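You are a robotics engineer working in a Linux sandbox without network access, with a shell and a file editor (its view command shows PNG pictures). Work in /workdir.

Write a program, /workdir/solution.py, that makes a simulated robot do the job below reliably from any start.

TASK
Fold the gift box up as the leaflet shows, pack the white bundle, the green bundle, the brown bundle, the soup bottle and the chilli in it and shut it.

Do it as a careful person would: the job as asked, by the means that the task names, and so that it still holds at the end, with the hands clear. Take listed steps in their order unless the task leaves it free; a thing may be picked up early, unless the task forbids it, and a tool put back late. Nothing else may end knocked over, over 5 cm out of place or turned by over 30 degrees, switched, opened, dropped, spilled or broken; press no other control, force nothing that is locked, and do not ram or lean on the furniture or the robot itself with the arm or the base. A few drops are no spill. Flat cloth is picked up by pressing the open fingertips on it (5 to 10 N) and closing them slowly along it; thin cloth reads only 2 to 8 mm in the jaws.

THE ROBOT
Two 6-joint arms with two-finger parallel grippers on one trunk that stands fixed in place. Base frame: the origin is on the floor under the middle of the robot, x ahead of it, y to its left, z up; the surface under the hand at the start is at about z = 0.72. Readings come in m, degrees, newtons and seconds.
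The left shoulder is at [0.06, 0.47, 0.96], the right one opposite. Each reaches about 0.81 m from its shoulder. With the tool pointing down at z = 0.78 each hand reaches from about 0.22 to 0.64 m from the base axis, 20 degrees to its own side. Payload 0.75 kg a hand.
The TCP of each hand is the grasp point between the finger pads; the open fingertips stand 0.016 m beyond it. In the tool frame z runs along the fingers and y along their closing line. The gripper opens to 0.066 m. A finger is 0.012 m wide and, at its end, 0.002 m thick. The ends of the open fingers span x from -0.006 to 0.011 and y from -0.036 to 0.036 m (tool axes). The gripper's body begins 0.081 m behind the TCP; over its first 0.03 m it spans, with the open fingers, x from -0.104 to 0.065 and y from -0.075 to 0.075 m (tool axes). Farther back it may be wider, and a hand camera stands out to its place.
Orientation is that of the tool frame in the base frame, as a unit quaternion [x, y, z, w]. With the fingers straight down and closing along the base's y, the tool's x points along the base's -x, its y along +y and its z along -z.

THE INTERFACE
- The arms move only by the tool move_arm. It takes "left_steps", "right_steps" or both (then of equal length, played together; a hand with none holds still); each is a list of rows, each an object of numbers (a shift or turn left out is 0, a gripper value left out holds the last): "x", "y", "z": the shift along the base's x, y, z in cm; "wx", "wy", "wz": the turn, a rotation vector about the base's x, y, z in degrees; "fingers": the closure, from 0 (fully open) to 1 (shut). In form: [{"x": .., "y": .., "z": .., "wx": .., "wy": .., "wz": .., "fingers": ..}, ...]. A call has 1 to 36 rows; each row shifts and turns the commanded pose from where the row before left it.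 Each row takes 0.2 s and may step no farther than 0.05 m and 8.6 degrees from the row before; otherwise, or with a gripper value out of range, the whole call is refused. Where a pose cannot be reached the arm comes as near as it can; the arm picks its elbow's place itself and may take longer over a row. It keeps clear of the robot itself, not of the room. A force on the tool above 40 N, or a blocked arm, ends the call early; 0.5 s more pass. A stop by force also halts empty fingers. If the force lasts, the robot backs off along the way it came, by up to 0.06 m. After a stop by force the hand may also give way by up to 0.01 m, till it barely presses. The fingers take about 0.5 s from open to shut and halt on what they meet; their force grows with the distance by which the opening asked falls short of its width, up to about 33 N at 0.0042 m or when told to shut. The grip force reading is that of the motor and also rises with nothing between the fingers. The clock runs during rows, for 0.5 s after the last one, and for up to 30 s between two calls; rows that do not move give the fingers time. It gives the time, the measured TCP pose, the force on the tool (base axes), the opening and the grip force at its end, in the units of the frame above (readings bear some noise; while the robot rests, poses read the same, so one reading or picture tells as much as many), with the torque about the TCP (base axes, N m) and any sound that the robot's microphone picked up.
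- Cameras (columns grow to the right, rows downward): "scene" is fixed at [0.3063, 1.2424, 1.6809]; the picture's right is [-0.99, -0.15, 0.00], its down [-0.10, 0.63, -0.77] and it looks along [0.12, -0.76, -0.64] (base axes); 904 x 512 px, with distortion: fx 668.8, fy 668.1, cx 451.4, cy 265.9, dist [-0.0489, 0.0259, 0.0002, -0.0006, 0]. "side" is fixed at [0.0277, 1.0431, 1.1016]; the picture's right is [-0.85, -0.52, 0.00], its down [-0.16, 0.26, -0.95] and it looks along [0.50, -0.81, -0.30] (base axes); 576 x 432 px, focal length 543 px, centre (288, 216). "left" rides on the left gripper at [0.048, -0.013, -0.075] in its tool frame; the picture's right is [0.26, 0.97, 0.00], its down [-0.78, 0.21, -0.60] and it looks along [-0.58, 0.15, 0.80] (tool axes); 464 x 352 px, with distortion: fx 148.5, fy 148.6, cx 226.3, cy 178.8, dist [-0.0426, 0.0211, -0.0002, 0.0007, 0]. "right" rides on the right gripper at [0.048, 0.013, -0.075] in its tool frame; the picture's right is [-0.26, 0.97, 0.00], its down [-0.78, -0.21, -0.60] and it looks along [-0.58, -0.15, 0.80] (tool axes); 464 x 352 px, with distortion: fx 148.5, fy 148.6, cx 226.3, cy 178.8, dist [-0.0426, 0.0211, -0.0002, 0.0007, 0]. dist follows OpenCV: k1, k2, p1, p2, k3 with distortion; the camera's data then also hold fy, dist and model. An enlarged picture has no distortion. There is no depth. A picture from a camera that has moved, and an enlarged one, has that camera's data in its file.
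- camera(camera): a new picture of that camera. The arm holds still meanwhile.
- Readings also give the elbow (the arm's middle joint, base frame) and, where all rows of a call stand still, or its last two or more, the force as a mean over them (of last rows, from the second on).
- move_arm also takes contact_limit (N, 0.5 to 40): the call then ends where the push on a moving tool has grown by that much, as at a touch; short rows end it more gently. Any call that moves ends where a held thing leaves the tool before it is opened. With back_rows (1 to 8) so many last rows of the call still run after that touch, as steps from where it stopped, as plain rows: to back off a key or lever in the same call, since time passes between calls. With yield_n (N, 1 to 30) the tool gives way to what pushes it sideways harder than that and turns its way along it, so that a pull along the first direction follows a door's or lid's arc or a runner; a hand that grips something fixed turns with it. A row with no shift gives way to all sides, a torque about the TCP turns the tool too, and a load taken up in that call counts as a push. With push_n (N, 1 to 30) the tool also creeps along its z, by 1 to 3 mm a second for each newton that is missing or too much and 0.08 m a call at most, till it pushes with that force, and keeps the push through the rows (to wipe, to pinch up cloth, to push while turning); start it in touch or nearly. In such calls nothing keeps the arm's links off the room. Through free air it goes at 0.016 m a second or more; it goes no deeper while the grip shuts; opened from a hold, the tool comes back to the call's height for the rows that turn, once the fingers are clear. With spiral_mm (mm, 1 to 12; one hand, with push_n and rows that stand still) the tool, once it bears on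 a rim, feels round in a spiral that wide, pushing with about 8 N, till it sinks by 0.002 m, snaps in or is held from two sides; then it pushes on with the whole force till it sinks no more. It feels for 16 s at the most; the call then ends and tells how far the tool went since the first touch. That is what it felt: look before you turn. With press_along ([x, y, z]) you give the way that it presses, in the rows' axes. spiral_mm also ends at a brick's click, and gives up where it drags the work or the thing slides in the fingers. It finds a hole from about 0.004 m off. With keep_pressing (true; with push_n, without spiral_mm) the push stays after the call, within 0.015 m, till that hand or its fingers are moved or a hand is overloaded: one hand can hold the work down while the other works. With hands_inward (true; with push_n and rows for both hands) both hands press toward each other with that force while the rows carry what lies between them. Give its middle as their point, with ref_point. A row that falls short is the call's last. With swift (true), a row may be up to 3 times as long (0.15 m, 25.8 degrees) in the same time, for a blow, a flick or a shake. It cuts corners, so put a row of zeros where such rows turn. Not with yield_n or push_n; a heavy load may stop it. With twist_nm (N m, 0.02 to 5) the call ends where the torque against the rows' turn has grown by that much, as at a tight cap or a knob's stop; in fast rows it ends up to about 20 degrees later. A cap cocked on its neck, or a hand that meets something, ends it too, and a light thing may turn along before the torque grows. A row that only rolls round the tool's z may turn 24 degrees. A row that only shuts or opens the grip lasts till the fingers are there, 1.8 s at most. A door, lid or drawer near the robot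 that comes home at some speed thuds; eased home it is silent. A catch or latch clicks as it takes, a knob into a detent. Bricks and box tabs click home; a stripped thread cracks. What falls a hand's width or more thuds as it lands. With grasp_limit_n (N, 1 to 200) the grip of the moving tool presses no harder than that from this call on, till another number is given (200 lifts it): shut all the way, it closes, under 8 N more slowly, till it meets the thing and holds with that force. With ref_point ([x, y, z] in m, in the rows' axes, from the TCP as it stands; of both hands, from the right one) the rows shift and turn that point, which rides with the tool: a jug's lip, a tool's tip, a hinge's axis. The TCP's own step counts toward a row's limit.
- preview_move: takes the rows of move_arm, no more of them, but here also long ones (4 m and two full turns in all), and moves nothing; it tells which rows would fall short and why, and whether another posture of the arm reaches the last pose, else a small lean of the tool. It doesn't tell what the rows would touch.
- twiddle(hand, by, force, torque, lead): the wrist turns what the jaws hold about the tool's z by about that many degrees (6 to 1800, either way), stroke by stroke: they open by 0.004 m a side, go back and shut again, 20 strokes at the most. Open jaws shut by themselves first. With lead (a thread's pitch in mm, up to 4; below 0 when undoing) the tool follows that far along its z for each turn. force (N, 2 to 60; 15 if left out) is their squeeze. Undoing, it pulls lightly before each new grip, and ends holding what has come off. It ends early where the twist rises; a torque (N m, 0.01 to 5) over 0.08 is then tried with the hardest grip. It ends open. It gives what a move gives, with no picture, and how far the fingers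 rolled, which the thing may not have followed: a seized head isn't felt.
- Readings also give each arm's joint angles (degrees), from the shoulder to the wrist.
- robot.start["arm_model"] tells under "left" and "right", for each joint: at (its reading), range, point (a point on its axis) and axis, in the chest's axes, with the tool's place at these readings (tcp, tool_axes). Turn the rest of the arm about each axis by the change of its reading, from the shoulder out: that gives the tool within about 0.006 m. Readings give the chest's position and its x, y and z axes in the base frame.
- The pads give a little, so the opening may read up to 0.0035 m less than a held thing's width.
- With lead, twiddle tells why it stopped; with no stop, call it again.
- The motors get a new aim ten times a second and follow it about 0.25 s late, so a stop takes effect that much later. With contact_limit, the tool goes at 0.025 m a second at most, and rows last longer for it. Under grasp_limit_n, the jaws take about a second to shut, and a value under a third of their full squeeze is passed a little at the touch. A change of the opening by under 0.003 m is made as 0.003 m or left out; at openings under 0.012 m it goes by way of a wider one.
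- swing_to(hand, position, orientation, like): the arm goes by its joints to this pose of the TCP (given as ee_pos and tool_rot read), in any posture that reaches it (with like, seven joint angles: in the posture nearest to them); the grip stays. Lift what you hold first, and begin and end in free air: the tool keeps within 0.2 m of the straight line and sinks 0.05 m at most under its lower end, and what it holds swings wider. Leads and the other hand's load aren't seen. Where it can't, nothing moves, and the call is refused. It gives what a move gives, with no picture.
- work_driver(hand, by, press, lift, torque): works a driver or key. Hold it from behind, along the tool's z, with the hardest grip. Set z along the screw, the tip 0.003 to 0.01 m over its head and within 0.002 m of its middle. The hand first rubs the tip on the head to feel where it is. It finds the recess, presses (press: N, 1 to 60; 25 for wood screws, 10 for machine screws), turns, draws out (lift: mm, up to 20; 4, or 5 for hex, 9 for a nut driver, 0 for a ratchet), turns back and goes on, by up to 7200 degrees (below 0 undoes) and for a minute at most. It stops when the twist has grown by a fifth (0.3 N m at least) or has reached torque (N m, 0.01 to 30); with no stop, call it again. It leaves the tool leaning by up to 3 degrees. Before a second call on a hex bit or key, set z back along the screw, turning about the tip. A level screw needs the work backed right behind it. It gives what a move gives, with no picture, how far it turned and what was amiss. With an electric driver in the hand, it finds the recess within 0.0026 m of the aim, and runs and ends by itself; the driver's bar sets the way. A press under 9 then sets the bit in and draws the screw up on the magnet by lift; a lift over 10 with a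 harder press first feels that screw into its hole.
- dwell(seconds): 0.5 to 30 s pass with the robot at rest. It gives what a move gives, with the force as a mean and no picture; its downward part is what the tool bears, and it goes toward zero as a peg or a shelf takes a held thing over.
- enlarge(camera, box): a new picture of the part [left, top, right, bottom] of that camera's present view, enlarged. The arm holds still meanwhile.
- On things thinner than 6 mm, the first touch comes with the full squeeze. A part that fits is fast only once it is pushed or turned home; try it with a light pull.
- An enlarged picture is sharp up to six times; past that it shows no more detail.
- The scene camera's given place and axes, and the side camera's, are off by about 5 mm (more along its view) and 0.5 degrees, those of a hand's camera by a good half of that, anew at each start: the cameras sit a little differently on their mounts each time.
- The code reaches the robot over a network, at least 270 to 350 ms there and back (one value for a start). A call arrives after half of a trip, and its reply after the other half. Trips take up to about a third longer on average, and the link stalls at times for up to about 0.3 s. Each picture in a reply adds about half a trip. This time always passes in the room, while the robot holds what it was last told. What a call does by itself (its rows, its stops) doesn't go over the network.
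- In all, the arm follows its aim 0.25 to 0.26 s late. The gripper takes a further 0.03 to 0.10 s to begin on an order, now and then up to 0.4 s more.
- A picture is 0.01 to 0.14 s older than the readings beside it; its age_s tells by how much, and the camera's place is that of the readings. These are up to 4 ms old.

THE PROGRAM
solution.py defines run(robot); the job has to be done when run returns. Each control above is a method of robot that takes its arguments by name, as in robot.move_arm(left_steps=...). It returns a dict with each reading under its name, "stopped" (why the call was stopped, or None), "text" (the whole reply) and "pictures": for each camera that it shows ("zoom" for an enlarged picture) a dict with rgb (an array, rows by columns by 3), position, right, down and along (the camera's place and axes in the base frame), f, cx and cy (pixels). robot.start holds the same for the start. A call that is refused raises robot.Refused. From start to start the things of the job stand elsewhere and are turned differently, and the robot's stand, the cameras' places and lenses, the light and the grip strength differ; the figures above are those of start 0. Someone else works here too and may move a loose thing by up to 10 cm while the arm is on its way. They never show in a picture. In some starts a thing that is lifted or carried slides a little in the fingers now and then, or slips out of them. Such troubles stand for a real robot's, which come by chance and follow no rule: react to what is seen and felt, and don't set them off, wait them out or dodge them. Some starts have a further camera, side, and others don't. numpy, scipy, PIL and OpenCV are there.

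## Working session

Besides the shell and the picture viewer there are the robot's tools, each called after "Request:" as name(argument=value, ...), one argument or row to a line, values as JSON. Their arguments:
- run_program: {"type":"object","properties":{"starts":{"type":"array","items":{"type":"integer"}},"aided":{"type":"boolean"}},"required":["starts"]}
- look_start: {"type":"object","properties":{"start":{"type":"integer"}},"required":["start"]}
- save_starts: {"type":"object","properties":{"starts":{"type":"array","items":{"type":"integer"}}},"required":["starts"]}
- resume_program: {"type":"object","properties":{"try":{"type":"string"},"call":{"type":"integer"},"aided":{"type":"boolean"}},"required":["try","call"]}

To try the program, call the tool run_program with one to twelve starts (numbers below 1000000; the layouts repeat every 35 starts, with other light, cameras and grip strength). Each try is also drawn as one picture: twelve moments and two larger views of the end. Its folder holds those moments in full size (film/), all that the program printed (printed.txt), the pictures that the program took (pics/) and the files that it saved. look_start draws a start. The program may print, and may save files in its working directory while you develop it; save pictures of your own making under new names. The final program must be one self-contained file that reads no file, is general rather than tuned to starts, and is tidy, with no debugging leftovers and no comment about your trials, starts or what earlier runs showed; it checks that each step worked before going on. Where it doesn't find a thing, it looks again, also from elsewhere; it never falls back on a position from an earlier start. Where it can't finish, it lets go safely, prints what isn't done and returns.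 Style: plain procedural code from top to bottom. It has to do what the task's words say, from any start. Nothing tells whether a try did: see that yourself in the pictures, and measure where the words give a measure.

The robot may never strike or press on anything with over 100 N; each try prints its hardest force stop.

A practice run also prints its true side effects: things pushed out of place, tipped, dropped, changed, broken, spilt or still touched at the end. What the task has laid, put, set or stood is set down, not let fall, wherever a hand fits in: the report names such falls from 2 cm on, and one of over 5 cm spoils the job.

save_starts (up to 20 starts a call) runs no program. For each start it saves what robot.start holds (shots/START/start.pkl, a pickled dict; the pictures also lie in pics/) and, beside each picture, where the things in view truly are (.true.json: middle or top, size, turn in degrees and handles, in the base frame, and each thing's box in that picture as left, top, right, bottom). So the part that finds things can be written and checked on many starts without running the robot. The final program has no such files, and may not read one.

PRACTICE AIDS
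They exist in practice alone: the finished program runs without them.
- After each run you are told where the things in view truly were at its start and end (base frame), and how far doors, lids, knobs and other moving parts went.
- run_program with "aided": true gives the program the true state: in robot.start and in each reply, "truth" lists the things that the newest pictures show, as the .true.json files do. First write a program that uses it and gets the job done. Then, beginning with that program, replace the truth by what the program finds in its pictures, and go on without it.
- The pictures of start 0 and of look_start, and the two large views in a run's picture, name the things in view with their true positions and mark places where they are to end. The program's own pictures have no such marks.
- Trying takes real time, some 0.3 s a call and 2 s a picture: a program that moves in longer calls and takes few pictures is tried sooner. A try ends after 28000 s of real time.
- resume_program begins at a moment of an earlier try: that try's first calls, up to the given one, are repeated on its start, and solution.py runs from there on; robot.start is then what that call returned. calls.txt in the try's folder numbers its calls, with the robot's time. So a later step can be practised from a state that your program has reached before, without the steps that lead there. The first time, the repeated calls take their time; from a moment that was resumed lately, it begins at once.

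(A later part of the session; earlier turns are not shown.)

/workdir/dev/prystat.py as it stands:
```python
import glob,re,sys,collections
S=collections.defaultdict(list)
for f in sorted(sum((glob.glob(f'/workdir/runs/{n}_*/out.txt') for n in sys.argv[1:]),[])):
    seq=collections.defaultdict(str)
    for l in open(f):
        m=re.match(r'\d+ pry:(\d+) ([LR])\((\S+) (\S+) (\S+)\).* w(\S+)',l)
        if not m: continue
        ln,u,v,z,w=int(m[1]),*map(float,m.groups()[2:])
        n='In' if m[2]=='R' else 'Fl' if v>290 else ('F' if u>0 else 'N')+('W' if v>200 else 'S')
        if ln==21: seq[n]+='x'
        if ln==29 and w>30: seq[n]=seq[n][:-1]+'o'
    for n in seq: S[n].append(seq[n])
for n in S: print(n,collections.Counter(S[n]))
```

View /workdir/tmp/leaf.png

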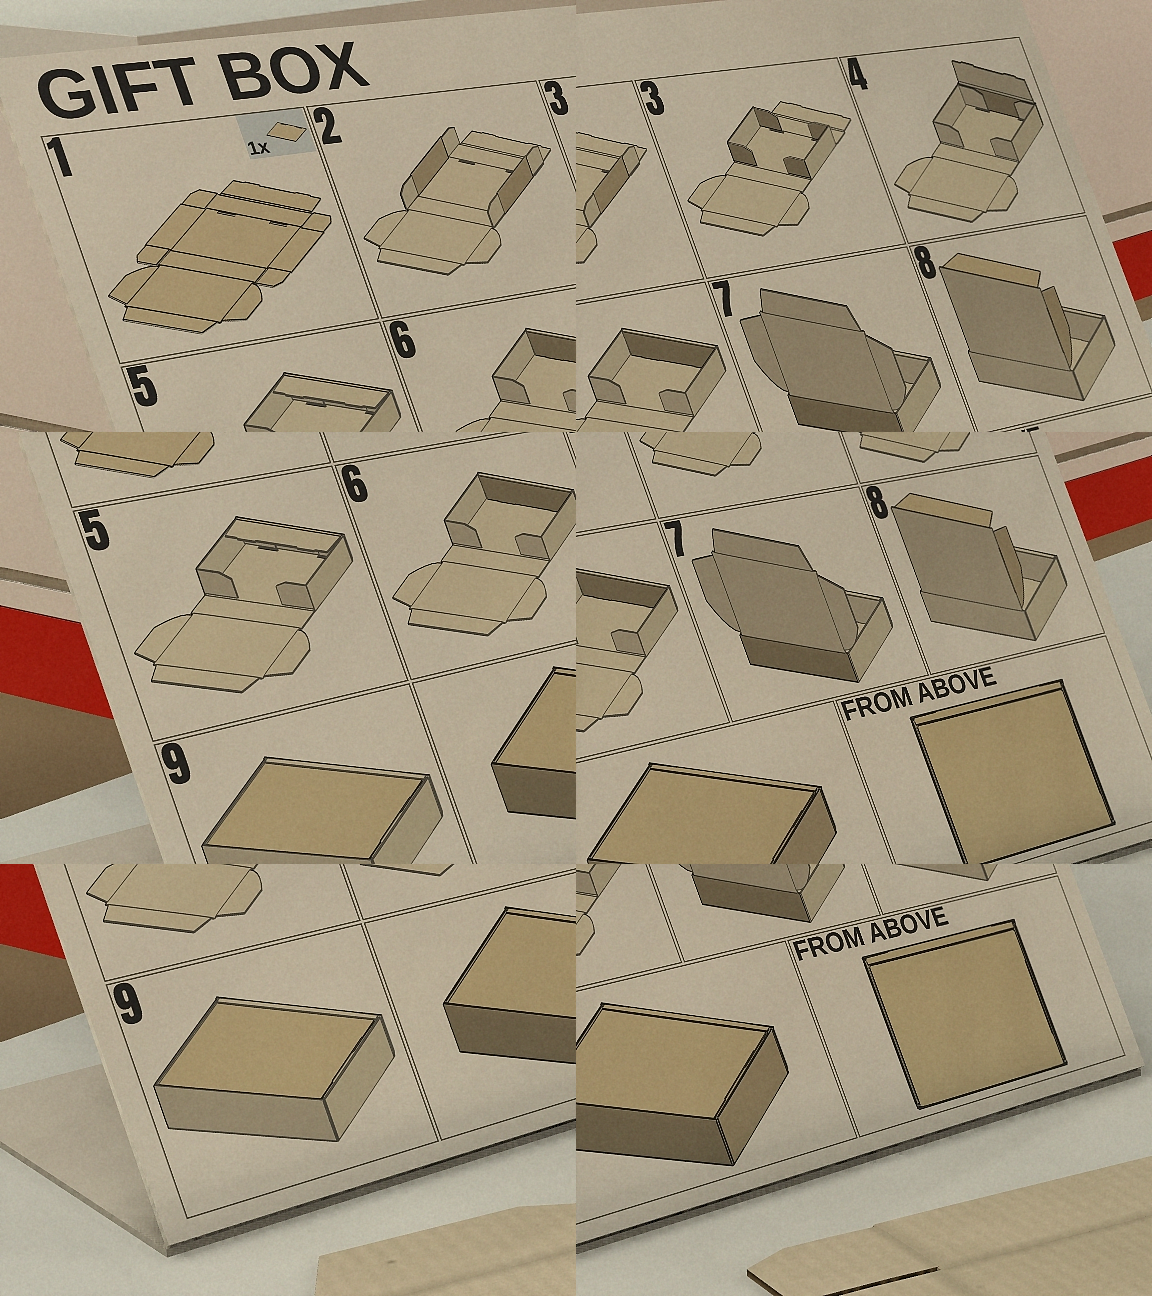

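```bash
cd /workdir/src && cat d_carry.py
```

```text
# ---------------------------------------------------------------------------------------- carrying

GRASP_HEIGHT = 9
CARRY_HEIGHT = 85
LOOK_HEIGHT = 110


def tool_for(heading, pitch, roll=0):
    """The tool across a thing that lies along heading, tipped along it by pitch and aside by roll."""
    return rz(heading) @ rx(roll) @ DOWN @ ry(pitch)


def lookout(spot, R):
    """The aim from which the hand's camera has a good view of a spot on the table."""
    return over(np.r_[spot[:2] + 0.45 * LOOK_HEIGHT * R[:2, 2] / R[2, 2], LOOK_HEIGHT], R, OPEN)


def strain(hand, spot, R):
    """How awkward it is to bring the tip down at a spot on the table; infinite if it can't be done."""
    points = np.array([(*spot, GRASP_HEIGHT), (*spot, LOOK_HEIGHT), lookout(spot, R)["p"]])
    angles = [solve(hand, point, R) for point in points]
    x, y, z = (HULL @ R.T + points[0]).T
    meets_robot = ((x < 195) & (z < 150)).any()
    if meets_robot or z.min() < 26 or any(q is None or q[4] < 15 or abs(q[5]) > 160 for q in angles):
        return np.inf
    if np.ptp(angles, axis=0)[3] > 70:
        return np.inf
    low = angles[0]
    near_leaflet = np.maximum(0, np.minimum(x - 560 - 0.4 * z, y + 100)).max()
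    return near_leaflet / 3 + 4 * max(0, low[1] - 62) + max(0, 25 - low[4]) + abs(low[5]) / 30


def grasps(hand, name):
    """The ways (heading, pitch, roll) in which the hand can take the thing, the easiest first."""
    x, y, yaw = state["things"][name]
    long, wide = THINGS[name]["size"]
    headings = (yaw, yaw + 180) if long > wide else range(0, 360, 30)
    rolls = (0, -8, 8, -16, 16) if long > wide else (0,)
    ways = itertools.product(headings, (0, -10, 10, -20, 20, -30, -38, -43), rolls)
    costs = {way: strain(hand, (x, y), tool_for(*way)) + abs(way[1]) + 3 * abs(way[2]) for way in ways}
    return sorted((way for way in costs if costs[way] < np.inf), key=costs.get)


def spine(name, pose):
    """Points along the middle of a thing that lies at (x, y, yaw)."""
    long, wide = THINGS[name]["size"]
    return np.array(pose[:2]) + np.outer(np.linspace(-0.5, 0.5, 9), rz(pose[2])[:2, 0]) * (long - wide)


def in_the_way(name, pose, margin=0):
    """Whether the thing lies where the blank or a low hand passes during the folding."""
    x, y = spine(name, pose).T
    return ((x < 590 + margin) & (y > -250 - margin) | (abs(x - 445) < 50 + margin) & (y > -375 - margin)).any()


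def free_places(hand, name):
    """Places with room for the thing: out of the way for the right hand, in its reach for the left."""
    if hand == "right":
        places = itertools.product(range(-550, -250, 15), range(310, 550, 15), (0, 90, 45, -45))
    else:
        places = itertools.product(range(-90, 0, 15), range(300, 470, 20), (0, -45, -90, 45))
    others = [spine(other, pose) for other, pose in state["things"].items() if other != name]
    others = np.concatenate(others + [rims(state["box"])[0][::3, :2]])
    for y, x, yaw in places:
        points = spine(name, (x, y, yaw))
        if hand == "right" and in_the_way(name, (x, y, yaw), 10) or points[:, 0].min() < 280:
            continue
        if length(points[:, None] - others).min() > 58:
            yield x, y, yaw


def slot(name):
    """The thing's place in the box. The round jar is set down with the fingers closing along u."""
    axes, origin = box_frame()
    long, wide = THINGS[name]["size"]
    x, y, _ = origin + axes @ [*THINGS[name]["slot"], 0]
    return x, y, state["box"]["yaw"] + (0 if long > wide else 90)


def level_route(start, end, pitch):
    """Aims that carry a thing level from one pose (x, y, heading) to another."""
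    return [over((x, y, CARRY_HEIGHT), tool_for(heading, pitch))
            for x, y, heading in np.linspace(start, end, 4)]


def plan_carry(hand, name, places):
    """A grasp of the thing and the first of the places (x, y, heading) it can be set down at, or None."""
    x, y, _ = state["things"][name]
    places = list(places)
    for heading, pitch, roll in grasps(hand, name)[:12]:
        q = solve(hand, np.array([x, y, CARRY_HEIGHT]), tool_for(heading, pitch, roll))
        for *spot, yaw in places:
            turn = (yaw - heading + 90) % 180 - 90
            for goal in (heading + turn, heading + turn - np.copysign(180, turn)):
                if strain(hand, spot, tool_for(goal, pitch)) < 25:
                    route = level_route((x, y, heading), (*spot, goal), pitch)[2 if roll else 1:]
                    if straight_path(hand, q, np.zeros(6), 0, route, 40, 10):
                        return (heading, pitch, roll), (*spot, goal), route
    return None


def look_at_thing(hand, name, R):
    """Measure the thing from just above it. Tells whether it lies about where it was thought to.

    Glare may spoil its looks, so a poor match counts for more with each search that leads back here.
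    """
    make_room(hand)
    swing(hand, lookout(state["things"][name], R))
    pose, margins = match_thing(take_view(hand), name)
    moved = length(pose[:2] - state["things"][name][:2]) > 15
    if margins.min() < (0 if moved else -0.1 * (1 + state["searches"])):
        rise(hand, 150)
        make_room("right")
        survey([name], state["searches"])
        state["searches"] += 1
        return False
    state["things"][name], state["searches"] = pose, 0
    return not moved


def drag_nearer(name):
    """Hook the shut fingers over a thing that lies too far off to be taken, and pull it toward a shoulder."""
    ways = {hand: np.r_[state["things"][name][:2] - shoulder(hand)[:2], 0] for hand in HANDS}
    hand = min(HANDS, key=lambda hand: length(ways[hand]))
    out = ways[hand] / length(ways[hand])
    heading, pitch = np.degrees(np.arctan2(out[1], out[0])), -np.interp(length(ways[hand]), [510, 680], [0, 44])
    R = tool_for(heading, pitch)
    if look_at_thing(hand, name, R):
        points = [np.r_[state["things"][name][:2], 8] + past * out for past in range(25, 0, -2)]
        beyond = next((point for point in points if solve(hand, point + 2 * out, R) is not None), points[-1])
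        move(hand, over(beyond + 60 * UP, R, 0), over(beyond + 30 * UP, R))
        work(hand, over(beyond, R, push=-UP), step=4)
        work(hand, over(beyond - 90 * out, tool_for(heading, 0.6 * pitch), push=-UP - out), step=8)
        press(hand, 0)
        rise(hand, LOOK_HEIGHT)
        state["things"][name] -= 80 * out


def take(hand, name, R, gap):
    """Close the fingers on the thing and lift it. Tells whether it is in the hand."""
    x, y, _ = state["things"][name]
    wide = THINGS[name]["size"][1]
    height = max(GRASP_HEIGHT, 2 + (wide / 2 + gap) * abs(R[2, 1]))
    swing(hand, over((x, y, LOOK_HEIGHT), R, wide + 2 * gap))
    move(hand, over((x, y, 42), R))
    move(hand, over((x, y, height), R), step=10)
    grip(hand, 0, 12)
    if abs(opening(hand) - wide) > 7:
        grip(hand, opening(hand) + 2 * gap)
        rise(hand, LOOK_HEIGHT)
        return False
    rise(hand, CARRY_HEIGHT)
    return opening(hand) > 10


def set_down(hand, place, pitch, floor):
    x, y, heading = place
    R = tool_for(heading, pitch)
    move(hand, over((x, y, CARRY_HEIGHT), R), over((x, y, 45), R))
    if opening(hand) > 10:
        move(hand, over((x, y, floor + GRASP_HEIGHT), R), step=10)
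        grip(hand, opening(hand) + 7)
    rise(hand, LOOK_HEIGHT)


def make_room(hand):
    """Rest the other arm, so that this one has the middle of the table."""
    other = "left" if hand == "right" else "right"
    if abs(tip_pose(other, state[other]["goal"])[0][1]) < 280:
        rest(other)


def is_packed(name, slack):
    x, y, yaw = state["things"][name]
    long, wide = THINGS[name]["size"]
    u, v = (in_box_frame(np.array([x, y, 0]))[:2] - THINGS[name]["slot"]) / slack
    askew = abs((yaw - state["box"]["yaw"] + 90) % 180 - 90)
    return abs(u) < 6 and -14 < v < 7 and (long == wide or askew < 7 * slack)


def aim_into_box(name, heading):
    """Look at the box and at how the thing sits in the fingers. Gives the hand's place (x, y, heading)."""
    view = see_box("right", (5, 3))
    x, y, yaw = slot(name)
    pose, margins = match_thing(view, name, CARRY_HEIGHT - GRASP_HEIGHT)
    slid, aside, _ = (pose - tip_pose("right", view["joints"])[0]) @ rz(heading)
    if margins[0] > 0 and abs(aside) < 8 and 5 < abs(slid) < THINGS[name]["size"][0] / 2:
        x, y = (x, y) - slid * rz(heading)[:2, 0]
    return x, y, heading + (yaw - heading + 90) % 180 - 90


def bring(name, pack):
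    """Put the thing into the box, or else out of the way within easy reach of the right hand."""
    for tries in range(12):
        if pack and tries and is_packed(name, 1 + tries / 12):
            return
        hand, plan = "right", plan_carry("right", name, [slot(name)]) if pack else None
        into_box = plan is not None
        for helper in ("right", "left"):
            if plan is None:
                hand, plan = helper, plan_carry(helper, name, free_places(helper, name))
        if plan is None:
            drag_nearer(name)
            continue
        (heading, pitch, roll), place, route = plan
        yaw = state["things"][name][2]
        if not look_at_thing(hand, name, tool_for(heading, pitch, roll)):
            continue
        x, y, new_yaw = state["things"][name]
        turned = (new_yaw - yaw + 90) % 180 - 90
        R = tool_for(heading + turned, pitch, roll)
        cramped = pack and np.abs(in_box_frame(np.array([x, y, 0]))).max() < 85
        if abs(turned) > 8 or strain(hand, (x, y), R) == np.inf or not take(hand, name, R, 5 if cramped else 10):
            continue
        try:
            move(hand, *route, turn=8)
            if into_box:
                place = aim_into_box(name, place[2])
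            set_down(hand, place, pitch, 2 * HALF_CARD if into_box else 0)
        except Trouble:
            rise(hand, CARRY_HEIGHT)
            swing(hand, over((x, y, CARRY_HEIGHT), R))
            set_down(hand, (x, y, heading + turned), pitch, 0)
            raise
        state["things"][name] = np.array(slot(name) if into_box else place, float)
        arrived = look_at_thing(hand, name, tool_for(place[2], pitch))
        if into_box:
            see_box(hand)
        if arrived and not pack and hand == "right":
            return
    raise Trouble(f"the {name} can't be brought to its place")


def clear_table():
    """Move the things away from where the box is folded, the nearest to the right arm first."""
    for _ in range(4):
        make_room("right")
        survey(THINGS)
        poses = state["things"]
        distance = {name: length(poses[name][:2] - shoulder("right")[:2]) for name in THINGS}
        names = [name for name in THINGS if in_the_way(name, poses[name]) or distance[name] > 575]
        for name in sorted(names, key=distance.get):
            bring(name, pack=False)
        if not names:
            return rest("right")
    raise Trouble("the table can't be cleared")
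```

```bash
cd /workdir/src && cat b_box.py
```

```text
# ----------------------------------------------------------------------------------- the box's card

HALF_CARD = 1.5
TABLE_EDGE = 270  # the table begins at this x at the latest
POSE = ("x", "y", "yaw")


def cut_panels():
    """Each panel of the flat blank: its parent, a point and the axis of its crease, its outline."""
    def whole(half):
        return half + [(-u, v) for u, v in half[::-1]]

    def quarter(points, s, t=1):
        return [(s * u, t * v) for u, v in points][::s * t]

    panels = {
        "floor": (None, (0, 0), (1, 0), whole([(101.5, -81.5), (101.5, 81.5)])),
        "front": ("floor", (0, -81.5), (-1, 0), whole([(104, -134.7), (104, -88), (101.5, -81.5)])),
        "top": ("front", (0, -134.7), (-1, 0), whole([(99.3, -141.5), (99.3, -134.7)])),
        "inner": ("top", (0, -141.5), (-1, 0), whole([(38.5, -193.3), (40, -196.3), (72, -196.3),
                                                      (73.5, -193.3), (96.3, -193.3), (99.3, -141.5)])),
        "back": ("floor", (0, 81.5), (1, 0), whole([(101.6, 81.5), (101.6, 134.7)])),
        "lid": ("back", (0, 134.7), (1, 0), whole([(97, 134.7), (97, 287.8)])),
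        "flap": ("lid", (0, 287.8), (1, 0), whole([(92.5, 287.8), (80.7, 333)])),
    }
    side = [(101.5, -78.2), (155, -78.2), (155, 78.2), (101.5, 78.2)]
    ear = [(105.3, 78.2), (153.2, 78.2), (153.2, 119), (143, 138.7), (105.3, 138.7)]
    wing = [(97, 141), (106, 142.5), (114, 147.5), (123, 157), (133, 171.5), (142.5, 190),
            (142.5, 264), (97, 282.5)]
    for end, s in (("far", 1), ("near", -1)):
        panels[end + " side"] = ("floor", (s * 101.5, 0), (0, -s), quarter(side, s))
        panels[end + " back ear"] = (end + " side", (s * 102, 78.2), (1, 0), quarter(ear, s))
        panels[end + " front ear"] = (end + " side", (s * 102, -78.2), (-1, 0), quarter(ear, s, -1))
        panels[end + " wing"] = ("lid", (s * 97, 0), (0, -s), quarter(wing, s))
    return {name: dict(parent=parent, hinge=np.r_[hinge, 0.0], axis=np.r_[axis, 0.0], outline=np.array(outline))
            for name, (parent, hinge, axis, outline) in panels.items()}


def mark_rims(panels):
    """Points every 5 mm round each panel: the panel's number, the point and the way out of it."""
    marks = []
    for number, panel in enumerate(panels.values()):
        for a, b in zip(panel["outline"], np.roll(panel["outline"], -1, 0)):
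            count = int(length(b - a) / 5)
            du, dv = (b - a) / length(b - a)
            marks += [(number, *(a + (b - a) * (i + 0.5) / count), 0, dv, -du, 0) for i in range(count)]
    marks = np.array(marks)
    return marks[:, 0].astype(int), marks[:, 1:4], marks[:, 4:7]


PANELS = cut_panels()
RIM_PANEL, RIM_POINT, RIM_OUTWARD = mark_rims(PANELS)


def panel_frames(box):
    """The turn and shift that take each panel from the flat blank to the table frame."""
    frames = {"floor": (rz(box["yaw"]), np.array([box["x"], box["y"], HALF_CARD]))}
    for name, panel in list(PANELS.items())[1:]:
        R, shift = frames[panel["parent"]]
        fold = matrix(panel["axis"] * box.get(name, 0))
        frames[name] = (R @ fold, shift + R @ (panel["hinge"] - fold @ panel["hinge"]))
    return frames


def rims(box):
    """The rim points in the table frame, with their ways outward and their panels' normals."""
    R, shift = (np.array(part)[RIM_PANEL] for part in zip(*panel_frames(box).values()))
    return np.einsum("nij,nj->ni", R, RIM_POINT) + shift, np.einsum("nij,nj->ni", R, RIM_OUTWARD), R[:, :, 2]


# ----------------------------------------------------------------------------------------- pictures

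def note_mount(hand, picture):
    """Where the hand's camera is said to sit on the tool."""
    p, R, _ = forward(hand, joints(hand))
    place = np.array(picture["position"]) * 1000 - TABLE_HEIGHT * UP
    state[hand]["mount"] = R.T @ (place - p), R.T @ np.c_[picture["right"], picture["down"], picture["along"]]


def placed(view, errors):
    """The view with its camera where it truly was, given the errors of the arm and the mount."""
    hand, q = view["hand"], view["joints"]
    p, R, _ = forward(hand, q + misreading(hand, q, errors))
    offset, axes = state[hand]["mount"]
    return dict(view, place=p + R @ (offset + errors[10:13]), axes=R @ matrix(errors[13:16]) @ axes)


def take_view(hand):
    wait(0.5)
    picture = state["robot"].camera(camera=hand)["pictures"][hand]
    if "mount" not in state[hand]:
        note_mount(hand, picture)
    view = dict(hand=hand, joints=joints(hand), rgb=np.asarray(picture["rgb"]),
                focus=np.array([picture["f"], picture.get("fy", picture["f"])]),
                centre=np.array([picture["cx"], picture["cy"]]), dist=picture.get("dist", np.zeros(5)))
    return placed(view, state[hand]["errors"])


def project(view, points):
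    """The pixels of points in the table frame; what is far out of sight lands outside the picture."""
    rays = (points - view["place"]) @ view["axes"]
    depth = np.maximum(rays[..., 2], length(rays[..., :2]) / 2.4)
    x, y = rays[..., 0] / depth, rays[..., 1] / depth
    k1, k2, p1, p2, k3 = view["dist"]
    r = x * x + y * y
    gain = 1 + r * (k1 + r * (k2 + r * k3))
    bent = [x * gain + 2 * p1 * x * y + p2 * (r + 2 * x * x), y * gain + p1 * (r + 2 * y * y) + 2 * p2 * x * y]
    return np.stack(bent, -1) * view["focus"] + view["centre"]


def cast_on_table(view, points):
    """The spots (x, y) of the table that the view shows behind these points."""
    rays = points - view["place"]
    return (view["place"] - rays * view["place"][2] / np.minimum(rays[:, 2:], -1))[:, :2]


def sample(image, pixels):
    pixels = np.asarray(pixels, np.float32) - 0.5
    return cv2.remap(image, pixels[..., 0], pixels[..., 1], cv2.INTER_LINEAR)


def yellowness(view):
    """Card is yellower than the table, which may glare. Also gives where it is light enough to tell."""
    rgb = cv2.GaussianBlur(view["rgb"].astype(np.float32), (0, 0), 0.7)
    light = rgb.mean(2)
    usable = cv2.medianBlur(light, 5) > 0.4 * np.percentile(light, 85)
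    yellow = np.log((rgb[..., 0] + 0.5 * rgb[..., 1] + 10) / (1.5 * rgb[..., 2] + 10))
    yellow -= 0.15 * np.clip((rgb[..., 2] - 232) / 20, 0, 1)
    return yellow, cv2.erode(usable.astype(np.float32), np.ones((3, 3)))


def cover(box, shape, to_pixels):
    """The pixels that the card covers."""
    mask = np.zeros(shape, np.uint8)
    pixels = np.round((to_pixels(rims(box)[0]) - 0.5) * 16).astype(np.int32)
    for number in range(len(PANELS)):
        cv2.fillPoly(mask, [pixels[RIM_PANEL == number]], 1, shift=4)
    return cv2.morphologyEx(mask, cv2.MORPH_CLOSE, np.ones((3, 3))).astype(np.float32)


def fit_outline(model, spread, reaches):
    """Fit the card's outline to a picture. model(x) gives the view and the box for the unknowns x.

    spread is how far each unknown may be off and reaches how many pixels each round searches.
    Gives x, its information matrix, how many points met an edge and their share of those in sight.
    That share leaves out loose panels, whose angles are only guessed, and what may overhang the table.
    """
    x = np.zeros(len(spread))
    prior = np.diag(1 / np.array(spread, float) ** 2)
    yellow, usable = yellowness(model(x)[0])
    for reach in reaches:
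        view, box = model(x)
        points, outward, normal = rims(box)
        middle = project(view, points)
        along = project(view, points + 0.1 * np.cross(normal, outward)) - middle
        across = np.c_[along[:, 1], -along[:, 0]] / (length(along)[:, None] + 1e-9)
        across *= np.sign(((project(view, points + 0.1 * outward) - middle) * across).sum(1))[:, None]
        face = np.sign(((project(view, points + 0.1 * normal) - middle) * across).sum(1))[:, None]

        def edge(x):
            view, box = model(x)
            points, _, normal = rims(box)
            return project(view, points + HALF_CARD * face * normal)

        def lines(offsets):
            return pixels[:, None] + np.array(offsets)[:, None] * across[:, None]

        pixels = edge(x)
        covered = cover(box, yellow.shape, lambda points: project(view, points))
        on_outline = sample(covered, lines([2, 4])).max(1) < 0.5
        in_sight = on_outline & (sample(usable, lines([-2, 2])).min(1) > 0.99)
        offsets = np.arange(-reach, reach + 0.1, 0.5)
        inner, outer = lines(offsets - 1.5), lines(offsets + 1.5)
        clear = in_sight[:, None] & (np.minimum(sample(usable, inner), sample(usable, outer)) > 0.99)
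        strength = (np.clip(sample(yellow, inner) - sample(yellow, outer) - 0.04, 0, 0.2) * clear / 0.1) ** 2
        J = np.stack([((edge(x + 0.01 * e) - pixels) * across).sum(1) / 0.01 for e in np.eye(len(x))], 1)
        dx = np.zeros(len(x))
        for blur in np.geomspace(0.6 * reach, max(1.2, reach / 6), 12):
            pull = strength * np.exp(-0.5 * ((offsets - (J @ dx)[:, None]) / blur) ** 2)
            total = pull.sum(1)
            weight = total / (total + 0.5) / max(1, blur / 3) ** 2
            information = J.T @ (J * weight[:, None]) + prior
            dx = np.linalg.solve(information, J.T @ (weight * (pull @ offsets) / (total + 1e-9)) - prior @ x)
        x = x + dx
    met, firm = total > 0.2, np.array([name not in state["loose"] for name in PANELS])[RIM_PANEL]
    firm &= met | (cast_on_table(view, points)[:, 0] > TABLE_EDGE)
    return x, information, met.sum(), (met & firm).sum() / max(1, (in_sight & firm).sum())


def table_grid(low, high, step, height=0):
    """Points over the table; x goes along the columns and y along the rows."""
    x, y = np.meshgrid(np.arange(low[0], high[0], step), np.arange(low[1], high[1], step))
    return np.stack([x, y, np.full(x.shape, height)], -1).astype(float)


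def search_box(view, box):
    """The place and turn at which the box's outline matches the view best, anywhere within reach."""
    step, half = 4, 110
    grid = table_grid((100, -400), (750, 800), step)
    pixels = project(view, grid)
    yellow, usable = (sample(image, pixels) for image in yellowness(view))
    usable = (usable > 0.99).astype(np.float32)
    around = cv2.GaussianBlur(yellow * usable, (0, 0), 3) / (cv2.GaussianBlur(usable, (0, 0), 3) + 1e-6)
    contrast = np.clip(yellow - around, -0.03, 0.03) * usable
    within_reach = (np.abs(grid[..., :2] - [400, 140]) < [180, 350]).all(-1)

    def to_cells(points):
        return (cast_on_table(view, points) - [box["x"], box["y"]]) / step + half + 0.5

    found = []
    for yaw in range(-60, 61, 2):
        shape = cover(dict(box, yaw=yaw), (2 * half + 1,) * 2, to_cells)
        shape -= cv2.GaussianBlur(shape, (0, 0), 3)
        match = cv2.filter2D(contrast, -1, shape, borderType=cv2.BORDER_CONSTANT) * within_reach
        found.append((match.max(), yaw, *grid[np.unravel_index(match.argmax(), match.shape)][:2]))
    _, yaw, x, y = max(found)
    return dict(box, x=x, y=y, yaw=yaw)


def fit_box(view, box, reaches, least=20):
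    """The box's pose and the angles of its folded panels as the view shows them, or None."""
    names = [name for name in box if name in PANELS and name not in state["fixed"]]
    spread = dict(x=10, y=10, yaw=3, **{name: 5 for name in names})

    def model(x):
        return view, dict(box, **{name: box[name] + change for name, change in zip(spread, x)})

    x, _, count, share = fit_outline(model, list(spread.values()), reaches)
    return model(x)[1] if count > least and share > 0.75 else None


def find_box(view):
    return fit_box(view, search_box(view, state["box"]), (8, 5, 3), 50)


def see_box(hand, reaches=(12, 5, 3)):
    """Measure the box from where the hand is, else from higher up. Gives the view from where it is."""
    view = take_view(hand)
    box = fit_box(view, state["box"], reaches) or find_box(view)
    if box is None:
        p, R = tip_pose(hand, state[hand]["goal"])
        rise(hand, 150)
        for spot in ((380, 100), (420, 0), (350, -50)):
            swing(hand, over((spot[0], spot[1] - 110 * HANDS[hand], 280), pointing(0)))
            box = find_box(take_view(hand))
            if box:
                break
        require(box, "the box can't be seen")
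        swing(hand, over((p[0], p[1], max(p[2], 150)), R))
    state["box"] = box
    return view


def hover(hand, point, R, width=None, y=0):
    """Go to a point above the box and look, until the box is found to have stayed where it was."""
    for _ in range(4):
        aim = at(point, R, width, y)
        swing(hand, aim)
        see_box(hand)
        if length(at(point, R, width, y)["p"] - aim["p"]) < 8:
            return
    raise Trouble("the box does not stay in one place")


# -------------------------------------------------------------------------------------- calibration

# How far the errors of an arm may go: joint offsets, flex, the camera's shift and the camera's turn.
ERROR_SPREAD = np.array([1, 1, 1, 3, 3, 4, 2, 2, 4, 4, 3, 3, 3, 0.3, 0.3, 0.3])

# Where the hands look from (x, y, z, heading, leans): first from high up, then as they will work.
FAR_STANDS = {
    "left": [(340, 250, 260, 0, 0, 0), (400, 180, 200, -90, 0, 15), (340, 330, 180, -140, 0, -10),
             (400, 300, 160, -30, -20, 0), (330, 200, 170, 20, 15, 20), (400, 230, 200, 80, -10, -15)],
    "right": [(330, 0, 250, 0, 0, -25), (400, -10, 200, -35, -15, -30), (320, 40, 150, 30, 10, -30),
              (400, 40, 220, 90, -10, -35), (330, 30, 260, 130, 0, -25), (330, 30, 150, 165, 0, -10)],
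}
NEAR_STANDS = {
    "left": [(490, 180, 120, -150, 0, 0), (490, 130, 90, -90, 0, 0), (300, 80, 110, -90, 0, 0),
             (350, 150, 120, -45, 20, -15), (400, 230, 110, 0, 0, 0), (400, 200, 110, 0, 0, 40),
             (400, 0, 100, 0, 0, 30), (450, 60, 140, 0, -25, 0), (330, -50, 120, 80, -20, 12),
             (380, 30, 110, 90, 0, 28), (300, 120, 120, 90, 0, 10), (470, 130, 120, 90, 0, 10)],
    "right": [(330, -20, 110, 150, 0, 0), (400, -40, 130, 90, 0, -10), (460, -80, 110, 90, 0, 0),
              (310, -50, 140, 45, 20, 0), (450, 0, 130, 20, -25, -10), (400, 20, 150, 0, 0, -25),
              (440, -90, 100, 0, 0, -40), (380, -90, 110, 0, 0, 0), (330, -80, 130, -40, 0, 15),
              (300, -60, 110, -90, 0, 0), (410, 0, 110, -90, 0, -30), (400, -40, 140, -80, -20, 0)],
}


def sight_blank(view):
    """Measure the hand camera's pose against the flat blank, or None if it can't be made out."""
    fits = []
    for box in (state["box"], search_box(view, state["box"])):
        def model(x):
            return dict(view, place=view["place"] + x[:3], axes=matrix(x[3:]) @ view["axes"]), box

        x, information, count, share = fit_outline(model, [15] * 3 + [4] * 3, (16, 8, 4, 3))
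        if count > 50 and share > 0.6:
            scatter = 0.5 * np.linalg.inv(information) + np.diag([0.4] * 3 + [0.12] * 3) ** 2
            weight = np.linalg.cholesky(np.linalg.inv(scatter)).T
            fits.append(dict(model(x)[0], rgb=None, box=box, weight=weight, count=count))
    return max(fits, key=lambda fit: fit["count"], default=None)


def misfit(sight, errors, pose):
    """How far a sight is from what the arm's errors and the blank's pose (x, y, yaw) make of it."""
    box, view = sight["box"], placed(sight, errors)
    turn = rz(box["yaw"] - pose[2])
    place = turn @ (view["place"] - [pose[0], pose[1], 0]) + [box["x"], box["y"], 0]
    return np.r_[sight["place"] - place, turn_of(sight["axes"] @ (turn @ view["axes"]).T)]


def fingertip_pixels(view, errors):
    """Where the front corners of the open fingertips should show in the hand's own picture."""
    offset, axes = state[view["hand"]]["mount"]
    mounted = dict(view, place=offset + errors[10:13], axes=matrix(errors[13:16]) @ axes)
    return project(mounted, np.array([(9.3, -OPEN / 2, 14.7), (9.3, OPEN / 2, 14.7)]))


def find_fingertips(views):
    """Where those corners do show: the fingers are what stays dark in all the views."""
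    grey = np.percentile([view["rgb"].mean(2) for view in views], 80, axis=0).astype(np.float32)
    corners = []
    for inward, pixel in zip((1, -1), fingertip_pixels(views[0], np.zeros(16))):
        around = table_grid(pixel - 20, pixel + 20, 0.25)[..., :2]
        patch = sample(grey, around)
        dark = around[patch < (patch.min() + np.percentile(patch, 80)) / 2]
        corners.append(dark[(dark @ [inward, -1]).argmax()])
    return dict(views[0], rgb=None, corners=np.array(corners))


def solve_errors(rounds):
    """Fit both arms' errors to rounds of sights, the blank lying still in each. Gives the misfit."""
    def unpack(z):
        return dict(zip(HANDS, z[:32].reshape(2, 16) * ERROR_SPREAD)), z[32:].reshape(-1, 3)

    def residuals(z):
        errors, poses = unpack(z)
        tips = [fingertip_pixels(state[hand]["tips"], errors[hand]) - state[hand]["tips"]["corners"]
                for hand in HANDS]
        seen = [sight["weight"] @ misfit(sight, errors[sight["hand"]], pose)
                for sights, pose in zip(rounds, poses) for sight in sights]
        return np.r_[z[:32], np.ravel(tips) / 0.7, np.ravel(seen)]

    guess = [state[hand]["errors"] / ERROR_SPREAD for hand in HANDS]
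    guess += [[sights[-1]["box"][key] for key in POSE] for sights in rounds]
    result = least_squares(residuals, np.concatenate(guess), max_nfev=4)
    result = least_squares(residuals, result.x, loss="soft_l1", f_scale=2, max_nfev=8, ftol=1e-3)
    errors, poses = unpack(result.x)
    for hand in HANDS:
        state[hand]["errors"] = errors[hand]
    state["box"] = dict(zip(POSE, poses[-1]))
    return np.percentile(np.abs(result.fun[-6 * len(rounds[-1]):]), 90)


def learn_errors(views):
    """Fit the errors to the views twice, as the blank is made out better once they are roughly known."""
    for reach in (200, 40):
        views = [placed(view, state[view["hand"]]["errors"]) for view in views]
        sights = list(filter(None, map(sight_blank, views)))
        places = np.array([(sight["box"]["x"], sight["box"]["y"]) for sight in sights])
        sights = [sight for sight, place in zip(sights, places) if length(place - np.median(places, 0)) < reach]
        require(sights, "the flat box can't be seen")
        left_over = solve_errors(state["rounds"] + [sights])
    enough = all(sum(sight["hand"] == hand for sight in sights) >= len(views) / 4 for hand in HANDS)
    require(enough and left_over < 3, "the flat box can't be made out")
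    state["rounds"].append(sights)


def calibrate(stands):
    """Look at the flat blank from many poses and learn the arms' errors."""
    views = {hand: [] for hand in HANDS}
    for hand in HANDS:
        for stand in stands[hand]:
            swing(hand, over(stand[:3], pointing(*stand[3:]), OPEN))
            views[hand].append(take_view(hand))
        rest(hand)
        state[hand]["tips"] = find_fingertips(views[hand])
    learn_errors(views["left"] + views["right"])
```

```bash
cd /workdir/src && cat c_find.py
```

```text
# --------------------------------------------------------------------------------------- the things

def strip(first, last, inner, outer):
    """Points (as complex numbers) from first to last along a thing and from inner to outer on both sides."""
    along = first + (last - first) * (np.arange(61) + 0.5) / 61
    across = inner + (outer - inner) * (np.arange(61) * 0.382 % 1)
    return np.r_[along + 1j * across, along - 1j * across]


def arc(first, last, inner, outer):
    """Points between two angles and two radii."""
    return (inner + (outer - inner) * (np.arange(122) * 0.382 % 1)) * 1j ** (np.linspace(first, last, 122) / 90)


def bundle(band, noodles, edge, v):
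    looks = [(band, strip(-20, 20, 0, 12), 0.5), (band, strip(-20, 20, 12, 20), -1),
             (band, strip(20, 35, 0, 12), -0.5), (band, strip(-35, -20, 0, 12), -0.5),
             (noodles, strip(20, 85, 0, 12), 0.45), (noodles, strip(-85, -20, 0, 12), 0.45),
             (edge, strip(-85, 85, 0, 12), 0), (edge, strip(-85, 85, 12, 17), -1)]
    return dict(size=(170, 24), height=16, slot=(0, v), looks=looks)


# Each thing, in the order of packing: its length and width, the height at which it is seen, its place
# in the box, and its looks: a tone, points on it, and the least share of that tone (if below 0, the most).
THINGS = {
    "white bundle": bundle("red", "pale", "cream", -42),
    "green bundle": bundle("dark green", "green", "green", -13),
    "brown bundle": bundle("blue", "brown", "brown", 16),
    "soup bottle": dict(size=(94, 32), height=22, slot=(28, 51), looks=[
        ("red", strip(30, 47, 0, 9), 0.2), ("red", strip(30, 47, 9, 18), -0.3),
        ("red", strip(52, 62, 0, 9), -0.3),
        ("dark", strip(16, 28, 0, 15), 0.25), ("dark", strip(-45, 16, 12, 16), 0.3),
        ("dark", strip(-47, -41, 0, 15), 0.15), ("dark", strip(-45, 28, 17, 22), -1),
        ("pale", strip(-40, 14, 0, 12), 0.55)]),
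    "chilli": dict(size=(36, 36), height=26, slot=(-53, 51), looks=[
        ("red line", arc(0, 360, 15.5, 18.5), 0.6), ("pink", arc(0, 360, 15.5, 18.5), 0.3),
        ("pale", arc(0, 360, 9, 15), 0.7), ("red", arc(0, 360, 7, 14), -0.2),
        ("red line", arc(0, 360, 21, 26), -0.5),
        *[("red line", arc(first, first + 105, 15.5, 19), 0.2) for first in range(0, 360, 45)]]),
}
SURVEY_STANDS = [(480, -300, 210, -90, 0, -30), (520, -180, 210, -45, 21, -21), (360, -120, 210, -90, 0, -30),
                 (480, -480, 210, 0, 30, 0), (440, 0, 210, -90, 0, -30), (520, -300, 210, 45, 11, 11),
                 (380, -300, 190, 0, 25, 0), (520, -480, 210, 45, 21, 21), (440, -60, 170, 45, 0, 0)]
# What the open fingers leave of the right camera's picture, in focal lengths; the left one is its mirror.
PAST_THE_FINGERS = np.array([(-1.7, -1.3), (1.7, -1.3), (1.7, -0.37), (0.3, -0.35), (0.3, -0.2), (0.95, 1.2),
                             (-0.48, 1.2), (-0.27, -0.16), (-0.38, -0.2), (-0.92, 0.22), (-1.7, 0.39)])


def tones(view):
    """How much each pixel has of each tone, from 0 to 1."""
    def ramp(value, none, full):
        return np.clip((value - none) / (full - none), 0, 1).astype(np.float32)

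    logs = np.log(cv2.GaussianBlur(view["rgb"].astype(np.float32), (0, 0), 0.5) + 10)
    table = cover(state["box"], logs.shape[:2], lambda points: project(view, points)) < 0.5
    table[len(table) // 2:] = False
    r, g, b = np.moveaxis(logs - np.percentile(logs[table], 70, axis=0), 2, 0)
    red, green, pale = ramp(r - g, 0.35, 0.75), ramp(np.minimum(g - r, g - b), 0.06, 0.16), ramp(b, -0.85, -0.5)
    line = ramp(cv2.morphologyEx(r - g, cv2.MORPH_TOPHAT, np.ones((15, 15))), 0.03, 0.15)
    corners = PAST_THE_FINGERS * [HANDS[view["hand"]], 1] * view["focus"] + view["centre"]
    return {"red": red, "red line": np.maximum(red, line), "pink": ramp(r - g, 0.1, 0.45),
            "green": green, "dark green": green * ramp(r - b, 0.25, 0.05), "blue": ramp(b - g, 0.12, 0.35),
            "brown": ramp(r - b, 0.12, 0.3) * ramp(r - g, 0, 0.1) * ramp(b, -0.5, -0.8),
            "dark": ramp(r, -0.4, -1), "pale": pale, "cream": pale * ramp(r - b + 0.3 * r, -0.2, 0.2),
            "clear": cv2.fillPoly(np.zeros(r.shape, np.float32), [corners.astype(np.int32)], 1)}


def match_thing(view, name, lifted=0):
    """The pose (x, y, yaw) at which the thing's looks match the view best, and each look's margin."""
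    thing, low, step = THINGS[name], (190, -680), 1.5
    long, wide = thing["size"]
    grid = table_grid(low, (800, 400), step, thing["height"] + lifted)
    pixels = project(view, grid)
    flat = {tone: sample(image, pixels) for tone, image in tones(view).items()}
    flat["clear"] *= length(grid - view["place"]) < 1.8 * (view["place"][2] - grid[..., 2])

    def share_of(image, points, poses):
        spots = poses[:, :1] + 1j * poses[:, 1:2] + points * 1j ** (poses[:, 2:] / 90)
        cells = (np.stack([spots.real, spots.imag], -1) - low) / step + 0.5
        return sample(image * flat["clear"], cells).mean(1)

    def margins(poses, every=1):
        for tone, points, bound in thing["looks"]:
            share = share_of(flat[tone], points[::every], poses) / (share_of(1, points[::every], poses) + 0.01)
            yield (share if bound >= 0 else -share) - bound

    def in_sight(poses, every=1):
        return 2 * (share_of(1, strip(-long / 2, long / 2, 0, wide / 2)[::every], poses) - 0.85)

    def best_of(poses, every=1):
        scores = sum(margin + 4 * np.minimum(margin, 0) for margin in margins(poses, every))
        return poses[[(scores + in_sight(poses, every)).argmax()]]

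    tone, points, _ = thing["looks"][0]
    blobs = cv2.GaussianBlur(flat[tone] * flat["clear"], (0, 0), 9)[::3, ::3]
    strongest = np.argsort(cv2.GaussianBlur(blobs, (0, 0), 8) - blobs, axis=None)[:800]
    seeds = grid[::3, ::3].reshape(-1, 3)[strongest]
    pose = best_of(np.concatenate([seeds * [1, 1, 0] - points.mean().real * rz(yaw)[:, 0] + yaw * UP
                                   for yaw in range(0, 360, 10 if long > wide else 360)]), 7)
    for reach in (4, 3, 2, 2, 1, 1, 0.5):
        nudges = np.array(list(itertools.product((0, -reach, reach), repeat=3)))
        pose = best_of(pose + nudges * [1, 1, long > wide])
    return pose[0], np.concatenate([*margins(pose), in_sight(pose)])


def survey(names, first=0):
    """Find the things from high up, looking from further places while one of them is in doubt."""
    best = dict.fromkeys(names, -np.inf)
    for stand in np.roll(SURVEY_STANDS, -first, 0):
        doubtful = [name for name in names if best[name] < 0.1]
        if doubtful:
            swing("right", over(stand[:3], pointing(*stand[3:]), OPEN))
            view = take_view("right")
        for name in doubtful:
            pose, margins = match_thing(view, name)
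            if margins.min() > best[name]:
                best[name], state["things"][name] = margins.min(), pose
    for name in names:
        require(best[name] > -0.12, f"the {name} can't be found")
```

```bash
cd /workdir && cut -c1-200 runs/080_start76/printed.txt | head -120; python3 dev/prystat.py 080
```

```text
FS Counter({'x': 9, 'xx': 1, 'xxx': 1, 'xxxx': 1})
NS Counter({'x': 8, 'xx': 3, 'xxx': 1})
In Counter({'x': 9, 'xx': 3})
FW Counter({'x': 9, 'xx': 3})
NW Counter({'x': 12})
Fl Counter({'x': 12})
```

```bash
cd /workdir && ls runs/080_start76; cat dev/sum; grep -n "==" runs/080_start76/*.txt | head -30
```

```text
calls.txt
film
film.png
out.txt
pics
printed.txt
snaps.pkl
solution.py
views.pkl
#!/bin/bash
# summary of the newest batch
n=${1:-$(ls /workdir/runs | tail -1 | cut -c1-3)}
for d in /workdir/runs/${n}_*; do echo "# $(basename $d)"; grep -E "TROUBLE|FAIL|DONE|^end| ! " $d/out.txt | grep -v "held thing left" | cut -c1-${W:-190}; done; date
runs/080_start76/out.txt:1:== look_around 0 t0
runs/080_start76/out.txt:4:== clear_table 39 t87
runs/080_start76/out.txt:46:== measure_arms 140 t343
runs/080_start76/out.txt:76:== pry_sides 270 t612
runs/080_start76/out.txt:186:== raise_sides_and_back_ears 480 t1082
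runs/080_start76/out.txt:231:== clear_table 576 t1321
runs/080_start76/out.txt:237:== turn_front_ears_in 581 t1341
runs/080_start76/out.txt:288:== fold_front_wall 681 t1558
runs/080_start76/out.txt:318:== raise_wings_and_flap 732 t1675
runs/080_start76/out.txt:371:== raise_lid 846 t1952
runs/080_start76/out.txt:381:== pack_things 864 t2012
runs/080_start76/out.txt:422:== shut_lid 967 t2214
```

```bash
cd /workdir/src && cp -r /workdir/src /workdir/tmp/src_080 && ./mk && wc -l ../solution.py && grep -n -i -E "pickle|open\(|truth|debug|start [0-9]|trial" ../solution.py; python3 -m pyflakes ../solution.py 2>&1 | head
```

```text
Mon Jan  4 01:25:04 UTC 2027
1601 ../solution.py
python3.13: No module named pyflakes
```

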